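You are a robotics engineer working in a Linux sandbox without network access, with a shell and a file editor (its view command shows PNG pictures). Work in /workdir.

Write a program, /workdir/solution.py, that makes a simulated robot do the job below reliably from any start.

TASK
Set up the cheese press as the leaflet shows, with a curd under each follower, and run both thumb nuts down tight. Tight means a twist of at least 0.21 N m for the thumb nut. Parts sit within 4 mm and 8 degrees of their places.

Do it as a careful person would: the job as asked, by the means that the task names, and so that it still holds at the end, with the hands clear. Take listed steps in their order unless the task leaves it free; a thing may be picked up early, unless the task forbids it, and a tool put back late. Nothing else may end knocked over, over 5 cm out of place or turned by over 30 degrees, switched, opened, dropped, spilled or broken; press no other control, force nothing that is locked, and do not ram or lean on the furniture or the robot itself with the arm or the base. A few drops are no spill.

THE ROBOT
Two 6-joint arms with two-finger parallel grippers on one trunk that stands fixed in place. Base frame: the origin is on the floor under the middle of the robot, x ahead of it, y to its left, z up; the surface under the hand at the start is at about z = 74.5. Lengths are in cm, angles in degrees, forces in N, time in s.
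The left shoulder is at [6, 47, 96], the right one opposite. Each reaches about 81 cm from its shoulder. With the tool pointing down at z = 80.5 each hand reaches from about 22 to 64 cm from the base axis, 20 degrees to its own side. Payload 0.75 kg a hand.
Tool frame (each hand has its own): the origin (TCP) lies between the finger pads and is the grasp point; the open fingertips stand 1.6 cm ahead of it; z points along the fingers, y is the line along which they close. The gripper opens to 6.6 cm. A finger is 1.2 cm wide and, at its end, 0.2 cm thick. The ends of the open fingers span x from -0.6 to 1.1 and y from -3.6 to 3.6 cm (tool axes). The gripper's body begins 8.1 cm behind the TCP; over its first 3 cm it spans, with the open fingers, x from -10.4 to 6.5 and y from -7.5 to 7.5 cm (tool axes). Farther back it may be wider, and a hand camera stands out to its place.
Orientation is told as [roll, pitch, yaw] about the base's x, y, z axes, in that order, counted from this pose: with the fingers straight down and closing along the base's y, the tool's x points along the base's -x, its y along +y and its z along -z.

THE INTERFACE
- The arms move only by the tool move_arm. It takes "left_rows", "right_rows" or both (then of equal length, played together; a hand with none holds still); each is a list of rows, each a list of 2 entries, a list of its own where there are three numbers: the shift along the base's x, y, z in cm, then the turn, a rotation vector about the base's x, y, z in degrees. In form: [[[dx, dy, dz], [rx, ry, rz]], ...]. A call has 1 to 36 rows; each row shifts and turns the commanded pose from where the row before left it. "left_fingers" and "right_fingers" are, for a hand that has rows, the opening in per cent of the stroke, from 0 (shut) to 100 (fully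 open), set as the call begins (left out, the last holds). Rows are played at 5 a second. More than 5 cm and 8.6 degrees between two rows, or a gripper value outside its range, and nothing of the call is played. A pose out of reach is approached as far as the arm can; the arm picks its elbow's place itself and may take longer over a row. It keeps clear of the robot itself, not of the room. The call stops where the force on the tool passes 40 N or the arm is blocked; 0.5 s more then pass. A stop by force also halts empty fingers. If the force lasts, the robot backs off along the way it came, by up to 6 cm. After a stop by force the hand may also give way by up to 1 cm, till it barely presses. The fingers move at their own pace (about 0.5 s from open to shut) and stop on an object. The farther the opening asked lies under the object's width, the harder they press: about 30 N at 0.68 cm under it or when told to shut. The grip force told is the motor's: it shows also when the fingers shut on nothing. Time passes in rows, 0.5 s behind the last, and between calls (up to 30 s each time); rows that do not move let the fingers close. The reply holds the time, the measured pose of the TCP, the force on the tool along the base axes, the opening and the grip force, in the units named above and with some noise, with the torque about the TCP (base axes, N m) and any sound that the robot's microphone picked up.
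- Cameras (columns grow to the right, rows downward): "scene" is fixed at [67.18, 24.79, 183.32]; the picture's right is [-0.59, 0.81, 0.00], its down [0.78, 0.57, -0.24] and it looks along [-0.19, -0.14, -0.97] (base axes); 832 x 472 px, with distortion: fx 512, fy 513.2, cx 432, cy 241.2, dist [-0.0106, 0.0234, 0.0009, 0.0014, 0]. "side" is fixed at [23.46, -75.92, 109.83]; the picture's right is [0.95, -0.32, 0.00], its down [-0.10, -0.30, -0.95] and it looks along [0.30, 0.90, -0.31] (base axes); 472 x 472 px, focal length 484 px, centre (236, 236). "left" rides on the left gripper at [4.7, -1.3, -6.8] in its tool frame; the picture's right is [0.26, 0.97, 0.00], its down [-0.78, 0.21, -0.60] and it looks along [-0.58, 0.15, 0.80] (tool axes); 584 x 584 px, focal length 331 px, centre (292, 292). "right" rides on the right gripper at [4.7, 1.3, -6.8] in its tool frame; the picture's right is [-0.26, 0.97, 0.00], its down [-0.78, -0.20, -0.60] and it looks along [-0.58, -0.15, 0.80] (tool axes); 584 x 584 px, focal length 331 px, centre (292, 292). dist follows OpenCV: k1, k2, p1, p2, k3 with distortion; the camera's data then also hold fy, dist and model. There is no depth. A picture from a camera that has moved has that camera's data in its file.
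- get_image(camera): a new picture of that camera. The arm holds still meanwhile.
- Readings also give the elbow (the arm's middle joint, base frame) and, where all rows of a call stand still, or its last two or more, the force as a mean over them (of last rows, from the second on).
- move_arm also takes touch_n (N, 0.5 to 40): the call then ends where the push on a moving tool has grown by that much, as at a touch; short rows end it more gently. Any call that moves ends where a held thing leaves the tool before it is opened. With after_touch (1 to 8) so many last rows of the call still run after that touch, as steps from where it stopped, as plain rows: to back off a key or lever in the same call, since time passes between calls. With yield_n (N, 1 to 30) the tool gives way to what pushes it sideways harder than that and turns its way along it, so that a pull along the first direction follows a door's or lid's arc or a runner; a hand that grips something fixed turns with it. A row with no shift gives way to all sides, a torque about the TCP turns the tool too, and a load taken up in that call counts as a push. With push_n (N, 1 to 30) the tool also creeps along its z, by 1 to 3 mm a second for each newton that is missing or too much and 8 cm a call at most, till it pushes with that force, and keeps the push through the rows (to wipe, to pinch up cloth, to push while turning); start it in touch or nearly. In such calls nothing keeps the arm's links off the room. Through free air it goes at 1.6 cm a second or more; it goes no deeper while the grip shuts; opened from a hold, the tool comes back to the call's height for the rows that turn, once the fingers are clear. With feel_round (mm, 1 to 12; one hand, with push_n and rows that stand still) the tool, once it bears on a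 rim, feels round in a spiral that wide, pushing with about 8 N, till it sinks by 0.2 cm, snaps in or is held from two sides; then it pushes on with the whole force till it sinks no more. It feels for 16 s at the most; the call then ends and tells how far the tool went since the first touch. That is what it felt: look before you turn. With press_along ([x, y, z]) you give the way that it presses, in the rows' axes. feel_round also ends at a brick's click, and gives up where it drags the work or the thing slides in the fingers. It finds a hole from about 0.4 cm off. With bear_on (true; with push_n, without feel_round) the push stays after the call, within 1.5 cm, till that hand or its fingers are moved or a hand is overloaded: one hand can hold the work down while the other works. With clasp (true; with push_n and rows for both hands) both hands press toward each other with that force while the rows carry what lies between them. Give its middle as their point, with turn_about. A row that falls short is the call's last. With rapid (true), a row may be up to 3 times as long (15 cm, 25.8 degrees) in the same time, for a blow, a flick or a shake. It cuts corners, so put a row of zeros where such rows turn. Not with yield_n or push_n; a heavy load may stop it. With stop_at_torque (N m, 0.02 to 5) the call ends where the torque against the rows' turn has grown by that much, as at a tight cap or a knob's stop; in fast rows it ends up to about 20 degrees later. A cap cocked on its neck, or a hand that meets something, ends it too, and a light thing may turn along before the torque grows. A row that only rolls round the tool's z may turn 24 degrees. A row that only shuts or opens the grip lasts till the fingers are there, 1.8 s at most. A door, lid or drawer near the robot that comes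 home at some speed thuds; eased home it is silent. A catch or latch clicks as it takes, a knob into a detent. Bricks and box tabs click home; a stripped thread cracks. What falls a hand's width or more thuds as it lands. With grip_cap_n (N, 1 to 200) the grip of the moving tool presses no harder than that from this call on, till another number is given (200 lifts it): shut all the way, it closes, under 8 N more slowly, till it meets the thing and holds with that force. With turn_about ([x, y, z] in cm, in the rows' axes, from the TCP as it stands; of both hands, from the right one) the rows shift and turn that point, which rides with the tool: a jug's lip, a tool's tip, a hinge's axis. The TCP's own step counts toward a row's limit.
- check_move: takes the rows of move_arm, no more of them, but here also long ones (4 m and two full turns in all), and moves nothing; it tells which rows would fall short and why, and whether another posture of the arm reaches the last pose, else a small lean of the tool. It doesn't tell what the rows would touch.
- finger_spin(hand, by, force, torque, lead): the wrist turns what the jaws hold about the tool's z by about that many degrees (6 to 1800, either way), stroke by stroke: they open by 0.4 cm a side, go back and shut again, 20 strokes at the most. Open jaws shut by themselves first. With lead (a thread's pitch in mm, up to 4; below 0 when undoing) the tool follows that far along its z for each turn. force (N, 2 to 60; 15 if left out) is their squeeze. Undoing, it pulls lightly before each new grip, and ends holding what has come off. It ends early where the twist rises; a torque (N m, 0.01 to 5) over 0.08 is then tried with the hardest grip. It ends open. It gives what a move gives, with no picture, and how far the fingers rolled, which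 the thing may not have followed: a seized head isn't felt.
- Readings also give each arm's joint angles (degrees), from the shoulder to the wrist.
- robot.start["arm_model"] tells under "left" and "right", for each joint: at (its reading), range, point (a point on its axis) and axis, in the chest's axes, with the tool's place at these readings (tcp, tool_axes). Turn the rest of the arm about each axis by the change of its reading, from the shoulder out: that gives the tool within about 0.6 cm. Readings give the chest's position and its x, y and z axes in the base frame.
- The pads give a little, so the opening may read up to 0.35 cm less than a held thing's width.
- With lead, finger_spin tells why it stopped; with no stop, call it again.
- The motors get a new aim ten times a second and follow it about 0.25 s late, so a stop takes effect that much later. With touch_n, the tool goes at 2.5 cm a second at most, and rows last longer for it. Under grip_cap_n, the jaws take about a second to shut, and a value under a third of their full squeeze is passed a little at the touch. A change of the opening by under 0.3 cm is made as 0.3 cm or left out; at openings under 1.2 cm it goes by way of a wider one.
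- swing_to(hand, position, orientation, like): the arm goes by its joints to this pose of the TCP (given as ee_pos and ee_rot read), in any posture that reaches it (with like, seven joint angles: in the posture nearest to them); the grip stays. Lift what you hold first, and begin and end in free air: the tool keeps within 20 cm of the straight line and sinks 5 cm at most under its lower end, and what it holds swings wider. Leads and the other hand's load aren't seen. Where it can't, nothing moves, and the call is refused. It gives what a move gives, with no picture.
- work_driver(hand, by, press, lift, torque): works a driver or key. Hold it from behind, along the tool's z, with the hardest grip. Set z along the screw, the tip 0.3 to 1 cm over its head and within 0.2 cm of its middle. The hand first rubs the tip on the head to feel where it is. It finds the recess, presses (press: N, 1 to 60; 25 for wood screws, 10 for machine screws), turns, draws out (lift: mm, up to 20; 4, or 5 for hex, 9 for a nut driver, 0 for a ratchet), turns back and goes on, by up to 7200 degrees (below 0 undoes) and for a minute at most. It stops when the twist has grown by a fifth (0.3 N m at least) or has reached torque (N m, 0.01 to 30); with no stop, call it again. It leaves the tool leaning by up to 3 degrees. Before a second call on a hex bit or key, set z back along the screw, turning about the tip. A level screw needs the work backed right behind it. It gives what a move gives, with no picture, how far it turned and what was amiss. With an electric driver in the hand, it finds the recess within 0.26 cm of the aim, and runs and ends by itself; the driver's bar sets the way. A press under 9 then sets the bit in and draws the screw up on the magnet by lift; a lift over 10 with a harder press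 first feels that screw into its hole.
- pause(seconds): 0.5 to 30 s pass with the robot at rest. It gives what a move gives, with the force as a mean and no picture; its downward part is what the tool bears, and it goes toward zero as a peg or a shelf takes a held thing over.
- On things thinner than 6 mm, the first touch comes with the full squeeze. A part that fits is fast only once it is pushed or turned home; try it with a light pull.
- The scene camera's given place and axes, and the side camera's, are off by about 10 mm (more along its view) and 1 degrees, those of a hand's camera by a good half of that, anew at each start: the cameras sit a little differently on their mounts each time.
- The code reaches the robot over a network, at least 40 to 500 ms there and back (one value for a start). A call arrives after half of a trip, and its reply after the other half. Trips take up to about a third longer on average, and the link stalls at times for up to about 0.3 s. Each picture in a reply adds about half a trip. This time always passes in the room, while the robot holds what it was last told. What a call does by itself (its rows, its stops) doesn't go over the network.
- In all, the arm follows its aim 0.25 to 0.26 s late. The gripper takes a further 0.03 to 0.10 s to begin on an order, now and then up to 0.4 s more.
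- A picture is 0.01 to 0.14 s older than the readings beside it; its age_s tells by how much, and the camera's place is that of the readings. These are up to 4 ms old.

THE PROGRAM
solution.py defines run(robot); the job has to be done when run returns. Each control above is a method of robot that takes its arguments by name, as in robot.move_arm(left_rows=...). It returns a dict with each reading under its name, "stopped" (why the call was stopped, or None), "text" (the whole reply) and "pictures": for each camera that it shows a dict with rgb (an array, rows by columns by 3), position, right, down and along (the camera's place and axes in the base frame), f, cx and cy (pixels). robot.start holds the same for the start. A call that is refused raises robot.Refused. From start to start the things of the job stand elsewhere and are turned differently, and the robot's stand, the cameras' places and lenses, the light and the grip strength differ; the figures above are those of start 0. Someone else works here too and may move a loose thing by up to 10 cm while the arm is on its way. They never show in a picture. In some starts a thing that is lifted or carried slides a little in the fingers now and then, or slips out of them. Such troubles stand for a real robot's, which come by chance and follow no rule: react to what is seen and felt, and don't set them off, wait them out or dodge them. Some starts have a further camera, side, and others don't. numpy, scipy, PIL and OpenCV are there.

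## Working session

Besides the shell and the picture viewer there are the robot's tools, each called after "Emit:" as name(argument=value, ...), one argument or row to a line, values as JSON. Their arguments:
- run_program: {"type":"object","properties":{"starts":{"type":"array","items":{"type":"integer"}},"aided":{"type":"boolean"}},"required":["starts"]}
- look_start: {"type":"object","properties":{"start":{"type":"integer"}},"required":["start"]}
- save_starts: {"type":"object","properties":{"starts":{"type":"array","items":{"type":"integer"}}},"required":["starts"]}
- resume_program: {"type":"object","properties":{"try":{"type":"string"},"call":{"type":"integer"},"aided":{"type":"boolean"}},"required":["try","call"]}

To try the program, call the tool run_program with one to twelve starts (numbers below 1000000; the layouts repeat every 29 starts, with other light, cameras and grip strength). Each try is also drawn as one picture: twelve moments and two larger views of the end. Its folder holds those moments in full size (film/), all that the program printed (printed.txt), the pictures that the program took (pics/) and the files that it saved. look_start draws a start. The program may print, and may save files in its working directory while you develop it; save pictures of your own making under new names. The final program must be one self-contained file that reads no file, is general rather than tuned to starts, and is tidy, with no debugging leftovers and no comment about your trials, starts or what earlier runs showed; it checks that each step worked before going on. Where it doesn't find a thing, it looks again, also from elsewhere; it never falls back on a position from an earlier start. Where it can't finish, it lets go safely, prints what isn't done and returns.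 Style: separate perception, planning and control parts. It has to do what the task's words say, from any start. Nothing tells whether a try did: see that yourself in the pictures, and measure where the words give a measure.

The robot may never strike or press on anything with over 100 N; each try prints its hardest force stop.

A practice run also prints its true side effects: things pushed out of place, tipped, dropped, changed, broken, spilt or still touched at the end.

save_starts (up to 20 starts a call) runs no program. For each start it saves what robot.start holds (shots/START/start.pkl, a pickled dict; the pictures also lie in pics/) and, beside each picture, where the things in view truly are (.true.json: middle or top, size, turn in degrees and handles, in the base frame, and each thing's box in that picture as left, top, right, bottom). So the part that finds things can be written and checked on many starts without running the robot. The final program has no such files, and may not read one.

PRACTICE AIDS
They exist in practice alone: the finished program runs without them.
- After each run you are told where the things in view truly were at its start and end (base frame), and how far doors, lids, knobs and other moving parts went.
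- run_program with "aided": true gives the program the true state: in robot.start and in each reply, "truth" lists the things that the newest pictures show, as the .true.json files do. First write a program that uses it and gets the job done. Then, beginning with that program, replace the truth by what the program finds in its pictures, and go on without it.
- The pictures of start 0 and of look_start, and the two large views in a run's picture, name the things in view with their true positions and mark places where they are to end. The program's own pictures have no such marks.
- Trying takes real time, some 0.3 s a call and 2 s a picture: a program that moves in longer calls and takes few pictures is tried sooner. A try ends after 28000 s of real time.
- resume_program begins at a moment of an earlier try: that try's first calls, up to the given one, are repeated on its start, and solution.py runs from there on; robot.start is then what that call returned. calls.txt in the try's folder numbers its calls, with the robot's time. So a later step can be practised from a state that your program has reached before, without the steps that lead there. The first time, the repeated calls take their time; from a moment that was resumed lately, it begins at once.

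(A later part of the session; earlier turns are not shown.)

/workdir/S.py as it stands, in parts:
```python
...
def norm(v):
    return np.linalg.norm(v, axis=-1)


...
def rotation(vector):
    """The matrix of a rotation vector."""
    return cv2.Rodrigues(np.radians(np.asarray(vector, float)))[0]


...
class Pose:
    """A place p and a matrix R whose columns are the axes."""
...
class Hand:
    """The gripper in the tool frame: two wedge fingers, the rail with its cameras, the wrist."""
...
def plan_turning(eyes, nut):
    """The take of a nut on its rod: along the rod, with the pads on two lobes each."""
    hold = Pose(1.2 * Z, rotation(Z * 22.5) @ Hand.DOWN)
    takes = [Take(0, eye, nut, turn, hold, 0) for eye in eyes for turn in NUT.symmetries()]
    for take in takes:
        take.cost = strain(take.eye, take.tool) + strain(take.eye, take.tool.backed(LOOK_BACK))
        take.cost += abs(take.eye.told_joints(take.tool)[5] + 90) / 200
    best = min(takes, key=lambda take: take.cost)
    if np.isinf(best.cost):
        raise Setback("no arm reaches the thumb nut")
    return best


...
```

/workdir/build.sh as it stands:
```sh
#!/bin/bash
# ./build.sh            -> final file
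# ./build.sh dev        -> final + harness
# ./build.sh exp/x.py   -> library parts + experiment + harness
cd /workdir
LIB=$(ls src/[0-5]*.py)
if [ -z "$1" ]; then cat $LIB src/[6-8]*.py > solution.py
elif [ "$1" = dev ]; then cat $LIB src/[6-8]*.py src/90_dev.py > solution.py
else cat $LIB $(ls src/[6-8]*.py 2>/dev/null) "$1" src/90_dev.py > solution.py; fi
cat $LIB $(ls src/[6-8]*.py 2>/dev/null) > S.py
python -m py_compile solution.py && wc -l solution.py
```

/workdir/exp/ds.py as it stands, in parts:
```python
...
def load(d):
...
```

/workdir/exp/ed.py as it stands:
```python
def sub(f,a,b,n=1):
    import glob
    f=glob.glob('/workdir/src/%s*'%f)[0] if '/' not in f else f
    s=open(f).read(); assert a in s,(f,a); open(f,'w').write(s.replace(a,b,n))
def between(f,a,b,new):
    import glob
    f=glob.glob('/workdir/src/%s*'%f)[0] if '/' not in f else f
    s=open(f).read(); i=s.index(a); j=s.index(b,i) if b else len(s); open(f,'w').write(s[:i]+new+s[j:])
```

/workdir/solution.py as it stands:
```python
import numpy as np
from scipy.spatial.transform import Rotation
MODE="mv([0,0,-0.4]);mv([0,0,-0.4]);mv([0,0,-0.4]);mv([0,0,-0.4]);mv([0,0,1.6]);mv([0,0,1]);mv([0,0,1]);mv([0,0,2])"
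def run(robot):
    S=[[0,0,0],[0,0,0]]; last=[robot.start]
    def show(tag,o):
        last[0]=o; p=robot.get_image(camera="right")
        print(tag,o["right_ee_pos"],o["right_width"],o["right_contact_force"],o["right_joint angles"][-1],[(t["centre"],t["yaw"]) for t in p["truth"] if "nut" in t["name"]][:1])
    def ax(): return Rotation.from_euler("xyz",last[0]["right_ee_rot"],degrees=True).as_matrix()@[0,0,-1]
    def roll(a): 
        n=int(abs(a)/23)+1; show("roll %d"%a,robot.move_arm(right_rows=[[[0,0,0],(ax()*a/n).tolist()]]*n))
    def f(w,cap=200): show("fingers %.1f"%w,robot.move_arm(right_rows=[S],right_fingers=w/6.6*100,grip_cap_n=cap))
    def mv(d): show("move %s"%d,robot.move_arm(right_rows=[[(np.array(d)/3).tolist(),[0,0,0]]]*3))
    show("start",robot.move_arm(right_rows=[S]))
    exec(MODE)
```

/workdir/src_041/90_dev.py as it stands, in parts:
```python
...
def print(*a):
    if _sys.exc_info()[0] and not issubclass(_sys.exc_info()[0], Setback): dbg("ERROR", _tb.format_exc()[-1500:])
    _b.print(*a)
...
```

```bash
cd /workdir && cat exp/q6.py; ls runs/041_start106 | head -20; sed -n 1,114p src/90_dev.py
```

```text
import pickle,sys,numpy as np
np.set_printoptions(precision=2,suppress=True,linewidth=200)
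r,h,a,b=sys.argv[1],sys.argv[2],int(sys.argv[3]),int(sys.argv[4])
st,log=pickle.load(open('/workdir/runs/%s/log.pkl'%r,'rb'))
for i in range(a,b+1):
    n,k,o=log[i-1]
    if n=='get_image': print(i,'img',[(t['centre'],t['yaw']) for t in o.get('truth') or [] if 'nut' in t['name']]); continue
    rows=np.array(k.get(h+'_rows',[[[0]*3]*2]))
    print(i,n[:5],len(rows),'turn %.0f'%np.linalg.norm(rows[:,1].sum(0)),'f',round(k.get(h+'_fingers',-1)),k.get('grip_cap_n',''),'pos',o[h+'_ee_pos'],'w',o[h+'_width'],'F',o[h+'_contact_force'],'j6',o[h+'_joint angles'][-1])
calls.txt
ck_117.pkl
ck_143.pkl
ck_170.pkl
ck_196.pkl
ck_229.pkl
ck_254.pkl
ck_278.pkl
ck_306.pkl
ck_330.pkl
ck_352.pkl
ck_379.pkl
ck_403.pkl
ck_41.pkl
ck_431.pkl
ck_455.pkl
ck_499.pkl
ck_503.pkl
ck_520.pkl
ck_566.pkl


# ---------------- practice harness (not part of the final program) ----------------
import pickle as _pickle, time as _time, traceback as _tb, os as _os, glob as _glob, copy as _copy
np.set_printoptions(precision=2, suppress=True, linewidth=200)
_LOGF = open("dev.txt", "w")
def dbg(*a): _LOGF.write(" ".join(map(str, a)) + "\n"); _LOGF.flush()
class _Spy:
    def __init__(s, robot): s._r = robot; s.start = robot.start; s.Refused = robot.Refused; s.log = []; s.truth = robot.start.get("truth"); s.time = robot.start.get("time", 0); s.pics = 0; s.offset = 0
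    def _strip(s, o):
        d = dict(o); d["pictures"] = {c: {k: v for k, v in p.items() if k != "rgb"} for c, p in o.get("pictures", {}).items()}
        return d
    def __getattr__(s, name):
        f = getattr(s._r, name)
        def call(**k):
            try: o = f(**k)
            except s.Refused as e: dbg("REFUSED", name, e); raise
            s.log.append((name, k, s._strip(o)))
            if o.get("truth"): s.truth = o["truth"]
            s.time = o.get("time", s.time)
            extra = {a: b for a, b in o.items() if not a.startswith(("left_", "right_", "chest", "left joints", "right joints")) and a not in ("text", "time", "pictures", "truth", "stopped", "taken", "stops so far") and not a.startswith("stopped")}
            if o.get("stopped") or extra: dbg("  !call", len(s.log), name, "t", s.time, "stopped:", (o.get("stopped") or "")[:90], extra or "")
            return o
        return call
def _registry():
    reg = {k: v for k, v in globals().items() if isinstance(v, (Kind, type)) and not k.startswith("_")}
    reg.update({k + ".shape": v.shape for k, v in reg.items() if isinstance(v, Kind)}); reg["SPY"] = SPY; reg["REFUSED"] = SPY.Refused
    return reg
def _dump(obj, name):
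    ids = {id(v): k for k, v in _registry().items() if getattr(v, "__module__", "") != "builtins" and (not isinstance(v, type) or v.__module__ == Pose.__module__) or k == "REFUSED"}
    class P(_pickle.Pickler):
        def persistent_id(s, o): return ids.get(id(o))
    with open(name, "wb") as f: P(f).dump(obj)
def _load(name):
    reg = _registry()
    class U(_pickle.Unpickler):
        def persistent_load(s, k): return reg[k]
    return U(open(name, "rb")).load()
def _wrap(owner, name, after=None, before=None):
    f = owner[name] if isinstance(owner, dict) else getattr(owner, name)
    def g(*a, **k):
        memo = before(*a, **k) if before else None
        r = f(*a, **k)
        if after: after(r, memo, *a, **k)
        return r
    owner.__setitem__(name, g) if isinstance(owner, dict) else setattr(owner, name, g)
def _tag(): return "[%d %.0fs]" % (len(SPY.log), SPY.time)
_FITS = []
def _light(v): w = _copy.copy(v); w.rgb = None; return w
_CAND = []
def _refit_after(r, memo, kind, guess, views, others, need, fixed=False):
    pose = r or guess.pose; m = kind.shape.middle
    sup = max([s for p, s in _CAND if p is r] or [s for p, s in _CAND]); k = [p is r for p, s in _CAND].index(True) if r else -1
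    dbg("    fit#%d %-9s n%d sup %.2f k%d/%d moved %s turned %s tilt %.1f at %s%s" % (len(_FITS), kind.name, len(views), sup, k, len(_CAND), pose(m) - guess.pose(m), rotation_vector(pose.R @ guess.pose.R.T).round(1), pose.tilt, pose(m), "" if r else " FAILED"))
    _FITS.append((kind, guess.pose, pose, [_light(v) for v in views], [_copy.copy(o) for o in others], guess, (need, fixed)))
def _look_after(view, memo, rig, arm): SPY.pics += 1; view.index = len(SPY.log)
def _settle_after(r, memo, rig, arm, goal, points, tolerance):
    dbg("    settle %s: %d calls, miss %.2f -> %.2f off %s rot %s" % (arm.hand, len(SPY.log) - memo[0], memo[1], norm(arm.miss(arm.told, goal, points)[:-3]), (arm.tool(points) - goal(points)).mean(0), rotation_vector(arm.tool.R @ goal.R.T).round(1)))
_PLAYS = []
def _play_after(r, memo, rig, paths, free=True, **o):
    for arm, path in paths.items():
        _PLAYS.append((arm.hand, free, bool(arm.load), memo[arm.hand][0], path, memo[arm.hand][1], arm.told, len(SPY.log)))
        t = arm.eye.tool(path[-1])
        if not free or norm(arm.tool.p - t.p) > 0.45: dbg("    play %s %s rows %d free %s at %s off %s F %s" % (_tag(), arm.hand, len(path), free, arm.tool.p, arm.tool.p - t.p, rig.reply.get(arm.hand + "_contact_force")))
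def _step_before(job, *a):
    job.calls = SPY.offset + len(SPY.log)
    _dump(job, "ck_%d.pkl" % job.calls); dbg("checkpoint", job.calls, "time", SPY.time, "cpu %.0f" % _time.process_time())
def _bearings_after(r, memo, job):
    for t in job.worker.scene.things: dbg("  %-14s %s yaw %.0f tilt %.0f sup %.2f" % (t.kind.name, t.middle, t.pose.yaw, t.pose.tilt, getattr(t, "support", 0)))
    dbg("  table", job.worker.scene.table.min_bound, job.worker.scene.table.max_bound)
    for e in job.rig.eyes: dbg("  errors", e.errors)
def _hold(t): return "%s lean %.0f roll %.0f p %s" % (t.thing.kind.name, 180 - t.hold.tilt, np.degrees(np.arcsin(t.hold.R[2, 1])), t.hold.p)
_G = globals()
_wrap(_G, "candidates", lambda r, *a: _CAND.__setitem__(slice(None), r))
_wrap(_G, "refit", _refit_after)
_wrap(_G, "calibrate", lambda r, m, views: (dbg("calibrate", r), _dump([_light(v) for v in views], "survey_%d.pkl" % len(SPY.log))))
_wrap(Rig, "look", _look_after)
_wrap(Rig, "play", _play_after, lambda rig, paths, *a, **k: {arm.hand: (arm.told, arm.commands(p)[1]) for arm, p in paths.items()})
_wrap(Rig, "settle", _settle_after, lambda rig, arm, goal, points, tolerance: (len(SPY.log), norm(arm.miss(arm.told, goal, points)[:-3])))
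_wrap(Worker, "reach", before=lambda w, t: dbg(_tag(), "REACH", w.arm_of(t.eye).hand, _hold(t), "cost %.1f tool tilt %.0f" % (t.cost, 180 - t.tool.tilt)))
_wrap(Worker, "clench", lambda r, m, w, arms, kind: dbg("    width", [(a.opening, w.rig.reply[a.hand + "_finger_force"]) for a in arms]))
_wrap(Worker, "put", lambda r, m, w, c: dbg("    PUT off", c.seat.pose.local(c.take.thing.pose.p), "tilt %.1f" % c.take.thing.pose.tilt), lambda w, c: dbg(_tag(), "PUT", _hold(c.take), "to", c.seat.pose.p, "" if c.seat.host else "RELAY", "cost %.1f" % c.cost))
_wrap(Job, "next_step", before=_step_before)
_wrap(Job, "get_bearings", _bearings_after); _wrap(Job, "take_stock", _bearings_after, _step_before)
_wrap(Rig, "roll", lambda r, m, rig, arm, by, opening, *a, **k: dbg("    roll %.1f open %.1f -> j6 %.1f twist %.2f w %.2f F %s" % (by, opening, arm.told[5], r, arm.opening, rig.reply[arm.hand + "_contact_force"])))
_wrap(Worker, "tighten", lambda r, m, w, s: dbg("    TIGHT %.2f off" % r, s.pose.local(s.part.pose.p)), lambda w, s: dbg(_tag(), "TIGHTEN"))
_wrap(_G, "identify", lambda r, m, kind, pose, *a: dbg("    identify", kind.name, pose.p, "->", r and "%s %.2f" % (r.middle, r.support)))
def _setback_init(s, text): Exception.__init__(s, text); dbg(_tag(), "SETBACK", text); _save()
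Setback.__init__ = _setback_init
def _save(): _pickle.dump((SPY._strip(SPY.start), SPY.log), open("log.pkl", "wb")); _dump(_FITS, "fits.pkl"); _dump(_PLAYS, "plays.pkl")
def _resumed(robot):
    for line in open("/workdir/resume.txt").read().split():
        for ck in _glob.glob("/workdir/runs/%s/ck_*.pkl" % line):
            job = _load(ck)
            if -0.06 < robot.start["time"] - job.rig.reply["time"] < 2.5 and all(norm(np.subtract(job.rig.reply[h + "_ee_pos"], robot.start[h + "_ee_pos"])) < 0.4 for h in HANDS):
                dbg("resumed", ck); SPY.offset = job.calls
                for k, v in dict(steps=0, tries=0, turned=[], laps=1).items(): vars(job).setdefault(k, v)
                job.troubles = Setback, robot.Refused, ValueError, RuntimeError; return job
    raise RuntimeError("no checkpoint for time %s" % robot.start.get("time"))
import sys as _sys, builtins as _b
def print(*a):
    if _sys.exc_info()[0] and not issubclass(_sys.exc_info()[0], Setback): dbg("ERROR", _tb.format_exc()[-1500:])
    _b.print(*a)
View.held = []
_main = _G.get("experiment", lambda job: job.do())
def run(robot):
    global SPY
    SPY = _Spy(robot); t0 = _time.time()
    try: _main(_resumed(robot) if robot.start.get("time", 1) > 0 else Job(SPY))
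    except Exception: dbg("\n".join(l for l in _tb.format_exc().splitlines() if "File" in l and " in g" not in l or not l.startswith(" "))); print(_tb.format_exc().splitlines()[-1])
    finally:
        dbg("real s", round(_time.time() - t0), "cpu", round(_time.process_time()), "sim", SPY.time, "pics", SPY.pics)
        _save()
Job.SETBACKS = 5
```

```bash
cd /workdir && cat > exp/strokes.py <<'E'
import pickle,sys,glob,numpy as np
np.set_printoptions(precision=2,suppress=True,linewidth=200)
for r in sorted(sum([glob.glob('runs/%s*/log.pkl'%a) for a in sys.argv[1:]],[])):
    st,log=pickle.load(open(r,'rb'))
    last=None; out=[]; hand=None
    for i,(n,k,o) in enumerate(log):
        if n=='get_image':
            h=k['camera']; p=np.array(o[h+'_ee_pos'])
            nuts=[np.array(t['centre']) for t in o.get('truth') or [] if 'nut' in t['name']]
            if not nuts: continue
            nut=min(nuts,key=lambda c:np.linalg.norm(c-p))
            pk=log[i-2][1]; po=log[i-2][2]
            if pk.get('grip_cap_n')==12 and np.linalg.norm(nut-p)<4 and last is not None:
                d=np.linalg.norm((nut-last)[:2])
                out.append('%s%s%.2f/%.2f'%('' if h==hand else '\n   '+h+' ','*' if d>0.5 else '',p[2]-nut[2],po[h+'_width'])); hand=h
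            last=nut
    print(r.split('/')[1],' '.join(out))
E
python exp/strokes.py 041_
```

```text
Traceback (most recent call last):
  File "/workdir/exp/strokes.py", line 8, in <module>
    h=k['camera']; p=np.array(o[h+'_ee_pos'])
                              ~^^^^^^^^^^^^^
KeyError: 'left_ee_pos'
```

```bash
cd /workdir && sed -i "s/p=np.array(o\[h+'_ee_pos'\])/p=np.array(next(x[2] for x in log[i::-1] if h+'_ee_pos' in x[2])[h+'_ee_pos'])/" exp/strokes.py && python exp/strokes.py 041_
```

```text
041_start105 
   right 0.37/2.98 0.38/2.91 *0.42/2.91 0.32/2.88 *0.29/2.91 *0.26/2.88 0.60/3.14 0.63/3.04 
   left 0.44/2.88 0.50/2.91 0.65/3.04 0.81/3.04 0.67/3.04 0.43/2.94 0.46/2.98 0.57/2.91
041_start106 
   right 0.52/3.00 *0.55/3.00 *0.46/2.92 *0.48/2.89 0.44/2.98 0.40/2.90 0.50/3.00 0.47/2.92 0.62/3.11 0.73/3.05 
   left 0.56/2.87 1.26/3.05 0.96/3.04 0.65/2.90 0.54/2.90 0.75/3.04 0.92/3.11 0.67/3.04
041_start107 
   right *0.63/2.92 0.96/3.04 0.60/2.92 *0.53/2.92 *0.59/2.93 0.98/3.08 *0.48/2.95 0.96/3.11 
   left 0.36/2.99 0.36/2.99 0.06/2.84 0.65/3.04 0.70/3.04 0.67/3.04 0.22/2.93 0.04/2.84
041_start108 
   right 0.45/2.88 0.42/2.87 *0.46/2.90 0.63/3.04 0.29/2.86 0.40/2.92 0.48/2.98 0.66/3.04 
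   left 0.33/2.89 0.61/3.05 0.75/3.04 0.38/2.90 0.68/3.04 0.76/3.04 0.44/3.05 0.68/3.05
041_start109 
   right 0.18/3.10 0.16/3.10 0.20/3.10 0.29/3.10 0.13/3.08 0.22/3.04 0.17/3.08 0.27/3.04 
   left 0.44/2.86 0.55/2.90 0.59/2.90 0.71/3.04 0.49/2.95 *0.52/2.95 0.39/2.97
041_start110 
   right 0.14/2.91 0.15/2.91 0.31/3.05 0.42/3.05 0.53/3.05 0.31/3.05 0.40/3.11 0.41/3.05 
   left 0.57/3.05 0.64/3.11 0.65/3.05 0.53/3.05 0.50/3.05 0.58/3.05 0.78/3.05 0.66/3.08
041_start111 
   right 0.45/2.90 0.54/2.91 0.61/3.04 0.74/3.04 0.69/3.04 0.65/3.04 0.66/3.10 0.67/3.04 
   left 0.23/3.12 0.32/3.10 0.40/3.10 0.08/2.94 0.26/3.04 0.36/3.04 0.02/2.98 0.18/3.04
041_start112 
   left 0.53/3.03 0.72/3.04 0.40/2.91 0.45/2.89 *0.38/2.91 0.67/3.04 0.81/3.11 0.53/3.04 
   right *0.30/2.99 0.28/2.91 0.32/2.91 0.29/2.91 *0.26/2.92 0.25/2.87 0.39/3.13 0.56/3.04 *0.20/2.98
041_start113 
   left 0.38/2.99 0.43/2.97 0.49/2.90 0.61/3.04 0.75/3.04 0.33/2.90 0.39/2.99 0.33/2.92 
   right 0.38/2.95 0.81/3.04 0.55/2.92 0.45/2.90 0.40/2.90 0.65/3.04 0.66/3.11 0.35/2.90
041_start114 
   right 0.59/2.87 0.52/2.84 0.50/2.82 0.43/2.86 0.35/2.82 *0.57/2.87 *0.61/2.96 0.96/2.92 0.85/3.13 
   left 0.60/3.04 0.67/3.04 0.76/3.04 0.82/3.04 0.65/3.04 0.74/3.04 0.78/3.08 0.64/3.04
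041_start115 
   right 0.24/2.87 0.33/2.90 0.37/2.90 0.57/3.04 0.26/2.87 0.30/2.90 0.42/2.99 0.45/3.04 
   left 0.42/2.99 0.45/2.99 0.44/2.99 0.52/2.99 0.72/3.04 0.78/3.04 0.41/2.99 0.32/2.87
041_start142 
   right 0.44/2.98 0.52/2.94 0.39/2.88 0.39/2.88 0.23/2.85 0.45/2.88 0.72/3.01 0.00/2.82 
   left 0.37/3.01 0.36/3.01 0.39/2.98 0.46/2.94 0.64/3.04 0.66/3.04 0.62/3.14 0.51/3.04
```

```bash
cd /workdir && export OMP_NUM_THREADS=1 && PYTHONPATH=exp python - <<'E'
from ed import *
sub('40','''    """The take of a nut on its rod: along the rod, with the pads on two lobes each."""
    hold = Pose(1.2 * Z, rotation(Z * 22.5) @ Hand.DOWN)''','''    """The take of a nut on its rod: along the rod, with the pads on two lobes each and their middles above its head."""
    hold = Pose(1.55 * Z, rotation(Z * 22.5) @ Hand.DOWN)''')
E
./build.sh dev && echo 041_start106 > resume.txt && grep -n "checkpoint" runs/041_start106/dev.txt | tail -8
```

```text
2469 solution.py
369:checkpoint 431 time 840.1 cpu 150
391:checkpoint 455 time 894.4 cpu 153
427:checkpoint 499 time 974.4 cpu 201
433:checkpoint 503 time 1014.4 cpu 203
450:checkpoint 520 time 1044.1 cpu 205
478:checkpoint 566 time 1131.6 cpu 252
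526:checkpoint 622 time 1298.2 cpu 258
595:checkpoint 700 time 1449.3 cpu 260
```

Emit:
resume_program(
  try="041_start106",
  call=431,
  aided=true,
)

```text
start 106: the program ran to its end; ended at 1166 s after 153 calls; force stops 0; side effects: none; picture: runs/046_start106/film.png
truly, at the start (base frame, cm): cheese press base middle [44.7, -0.4, 83.3], turned 6.0 degrees; whey pan middle [64.3, 35.6, 76.3], turned 156.0 degrees; cheese mold middle [57.8, 49.9, 78.0], turned -147.0 degrees; cheese curd middle [55.0, -15.5, 77.5], turned -89.0 degrees; follower middle [41.3, -13.8, 77.7], turned -77.0 degrees; cheese mold middle [47.6, 37.2, 78.5], turned -38.0 degrees; cheese curd middle [55.2, -24.4, 77.5], turned -89.0 degrees; follower middle [42.2, -22.4, 77.7], turned -38.0 degrees; press bar middle [63.5, -23.7, 77.1], turned -89.0 degrees; press spring middle [54.8, 22.8, 77.0], turned 88.0 degrees; press spring middle [44.5, 27.6, 77.0], turned -87.0 degrees; thumb nut middle [54.4, -30.7, 76.3], turned 113.0 degrees; thumb nut middle [38.6, -34.0, 75.8], turned -125.0 degrees; second cheese press parts board middle [53.2, -24.0, 75.4], turned -89.0 degrees; first cheese press parts board middle [53.2, 33.8, 75.6], turned -88.0 degrees
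truly, at the end (base frame, cm): cheese press base middle [32.3, 0.2, 83.3], turned 69.0 degrees; whey pan middle [32.2, 0.2, 77.8], turned 69.0 degrees; cheese mold middle [33.5, 3.6, 80.4], turned 161.0 degrees; cheese curd middle [33.4, 3.5, 79.8], turned -131.0 degrees; follower middle [33.5, 3.6, 84.0], turned -137.0 degrees; cheese mold middle [30.9, -3.4, 80.4], turned -138.0 degrees; cheese curd middle [30.7, -3.4, 79.8], turned 75.0 degrees; follower middle [30.9, -3.4, 84.0], turned -57.0 degrees; press bar middle [32.4, 0.2, 87.1], turned -111.0 degrees; press spring middle [35.7, 9.2, 89.4], turned 61.0 degrees; press spring middle [28.9, -8.9, 89.4], turned 150.0 degrees; thumb nut middle [28.9, -8.9, 91.7], turned -140.0 degrees; thumb nut middle [35.7, 9.3, 91.7], turned 132.0 degrees; first cheese press parts board middle [53.2, 33.8, 75.6], turned -88.0 degrees; second cheese press parts board middle [53.2, -24.0, 75.4], turned -89.0 degrees
The press is set up; the nuts bore 0.32 and 0.35 N m.
```

```bash
cd /workdir && export OMP_NUM_THREADS=1 && python exp/strokes.py 046_ && grep -E "roll|TIGHT|SETBACK" runs/046_start106/dev.txt | cut -c1-140 | grep -E "open 0.0|TIGHT|SETB" | head -90; diff -r src src_041
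```

```text
046_start106 
   right 1.10/3.14 1.18/3.12 1.00/3.09 1.14/3.05 0.91/3.05 1.03/3.05 0.81/3.12 0.82/3.04 
   left 1.03/3.05 1.08/3.05 1.17/3.05 1.18/3.05 1.06/3.05 1.18/3.05 0.95/3.08 1.05/3.07
[0 840s] TIGHTEN
    roll 270.0 open 0.0 -> j6 143.5 twist 0.05 w 3.14 F [-4.0, -7.9, -0.4]
    roll 270.0 open 0.0 -> j6 143.7 twist -0.00 w 3.12 F [-2.6, -4.8, -1.0]
    roll 270.0 open 0.0 -> j6 143.9 twist 0.05 w 3.09 F [0.0, -0.9, -0.2]
    roll 270.0 open 0.0 -> j6 143.5 twist 0.05 w 3.05 F [1.1, 0.8, -0.2]
    roll 270.0 open 0.0 -> j6 143.0 twist 0.05 w 3.05 F [-1.5, -0.8, 0.2]
    roll 270.0 open 0.0 -> j6 143.2 twist 0.03 w 3.05 F [0.7, 0.5, -0.3]
    roll 135.0 open 0.0 -> j6 143.8 twist 0.05 w 3.12 F [-1.4, -2.2, 0.6]
    roll 135.0 open 0.0 -> j6 143.7 twist 0.07 w 3.04 F [0.7, 0.2, 0.9]
    roll 135.0 open 0.0 -> j6 68.6 twist -0.15 w 3.14 F [-1.5, -3.7, -0.4]
    roll 2.0 open 0.0 -> j6 68.9 twist 0.25 w 3.10 F [-2.2, -3.9, -1.0]
    roll 1.2 open 0.0 -> j6 70.1 twist 0.21 w 3.10 F [-3.0, -4.3, 0.3]
    roll 1.5 open 0.0 -> j6 71.6 twist 0.24 w 3.10 F [-3.0, -4.4, 0.4]
    roll 1.3 open 0.0 -> j6 72.9 twist 0.31 w 3.10 F [-3.0, -4.3, -1.2]
    roll 0.7 open 0.0 -> j6 73.5 twist 0.30 w 3.10 F [-2.8, -4.3, 0.4]
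    roll 0.8 open 0.0 -> j6 74.5 twist 0.28 w 3.11 F [-0.1, -1.2, -0.4]
    roll 1.0 open 0.0 -> j6 75.1 twist 0.34 w 3.11 F [-2.3, -4.7, 0.6]
    roll 0.7 open 0.0 -> j6 75.9 twist 0.35 w 3.11 F [-4.7, -7.9, -0.8]
    roll 0.7 open 0.0 -> j6 76.3 twist 0.32 w 3.11 F [-0.4, -0.2, 0.4]
    roll 0.7 open 0.0 -> j6 77.5 twist 0.31 w 3.11 F [-2.0, -1.9, 1.0]
    roll 0.7 open 0.0 -> j6 77.9 twist 0.39 w 3.11 F [-3.6, -6.8, 0.4]
    TIGHT 0.35 off [-0.17  0.09 -0.76]
[67 985s] TIGHTEN
    roll 270.0 open 0.0 -> j6 144.7 twist 0.02 w 3.05 F [0.8, -1.4, -0.5]
    roll 270.0 open 0.0 -> j6 145.1 twist 0.04 w 3.05 F [1.3, -0.6, -0.3]
    roll 270.0 open 0.0 -> j6 144.6 twist 0.03 w 3.05 F [6.3, -5.7, 5.1]
    roll 270.0 open 0.0 -> j6 144.6 twist 0.07 w 3.05 F [0.2, -2.3, -1.2]
    roll 270.0 open 0.0 -> j6 144.2 twist 0.02 w 3.05 F [6.3, -6.2, 7.7]
    roll 270.0 open 0.0 -> j6 144.4 twist 0.02 w 3.05 F [6.1, -6.8, 8.7]
    roll 135.0 open 0.0 -> j6 144.4 twist 0.05 w 3.08 F [4.2, -5.4, 0.4]
    roll 135.0 open 0.0 -> j6 144.2 twist 0.08 w 3.07 F [-1.3, 1.8, 0.2]
    roll 135.0 open 0.0 -> j6 95.9 twist -0.22 w 3.04 F [-1.2, 2.8, 1.4]
    roll 2.0 open 0.0 -> j6 50.7 twist 0.22 w 3.10 F [-5.4, 5.2, 0.2]
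    roll 1.4 open 0.0 -> j6 51.6 twist 0.26 w 3.10 F [1.1, -1.9, 1.7]
    roll 1.1 open 0.0 -> j6 53.1 twist 0.24 w 3.10 F [-4.9, 6.4, -0.9]
    roll 1.2 open 0.0 -> j6 53.8 twist 0.29 w 3.10 F [-0.2, -0.4, 0.4]
    roll 0.8 open 0.0 -> j6 55.0 twist 0.27 w 3.10 F [-6.2, 6.0, -1.1]
    roll 1.0 open 0.0 -> j6 55.5 twist 0.34 w 3.10 F [-0.3, -0.7, -0.9]
    roll 0.7 open 0.0 -> j6 56.3 twist 0.31 w 3.10 F [-5.8, 6.6, -1.4]
    roll 0.7 open 0.0 -> j6 56.8 twist 0.36 w 3.10 F [-0.3, -0.1, -0.3]
    TIGHT 0.32 off [-0.08  0.03 -0.57]
[134 1130s] TIGHTEN
    roll 2.0 open 0.0 -> j6 -68.8 twist 0.31 w 3.10 F [3.7, 3.4, 5.4]
    roll 0.7 open 0.0 -> j6 -68.4 twist 0.39 w 3.10 F [1.3, 0.2, 1.0]
    TIGHT 0.35 off [-0.12  0.09 -0.78]
diff -r src/40_planning.py src_041/40_planning.py
370,371c370,371
<     """The take of a nut on its rod: along the rod, with the pads on two lobes each and their middles above its head."""
<     hold = Pose(1.55 * Z, rotation(Z * 22.5) @ Hand.DOWN)
---
>     """The take of a nut on its rod: along the rod, with the pads on two lobes each."""
>     hold = Pose(1.2 * Z, rotation(Z * 22.5) @ Hand.DOWN)
```

```bash
cd /workdir && export OMP_NUM_THREADS=1 && rm -rf src_047 && cp -r src src_047 && ./build.sh dev && cat exp/sum.sh
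```

```text
2469 solution.py
#!/bin/bash
# exp/sum.sh RUN : the key lines of each dev.txt
for d in /workdir/runs/$1*; do echo "== $d"; grep -E "SETBACK|REACH|PUT |TIGHT|FAILED|real s|Error|calibrate" $d/dev.txt | sed -E 's/ p \[[^]]*\]//; s/ +/ /g' | cut -c1-${2:-110}; done
```

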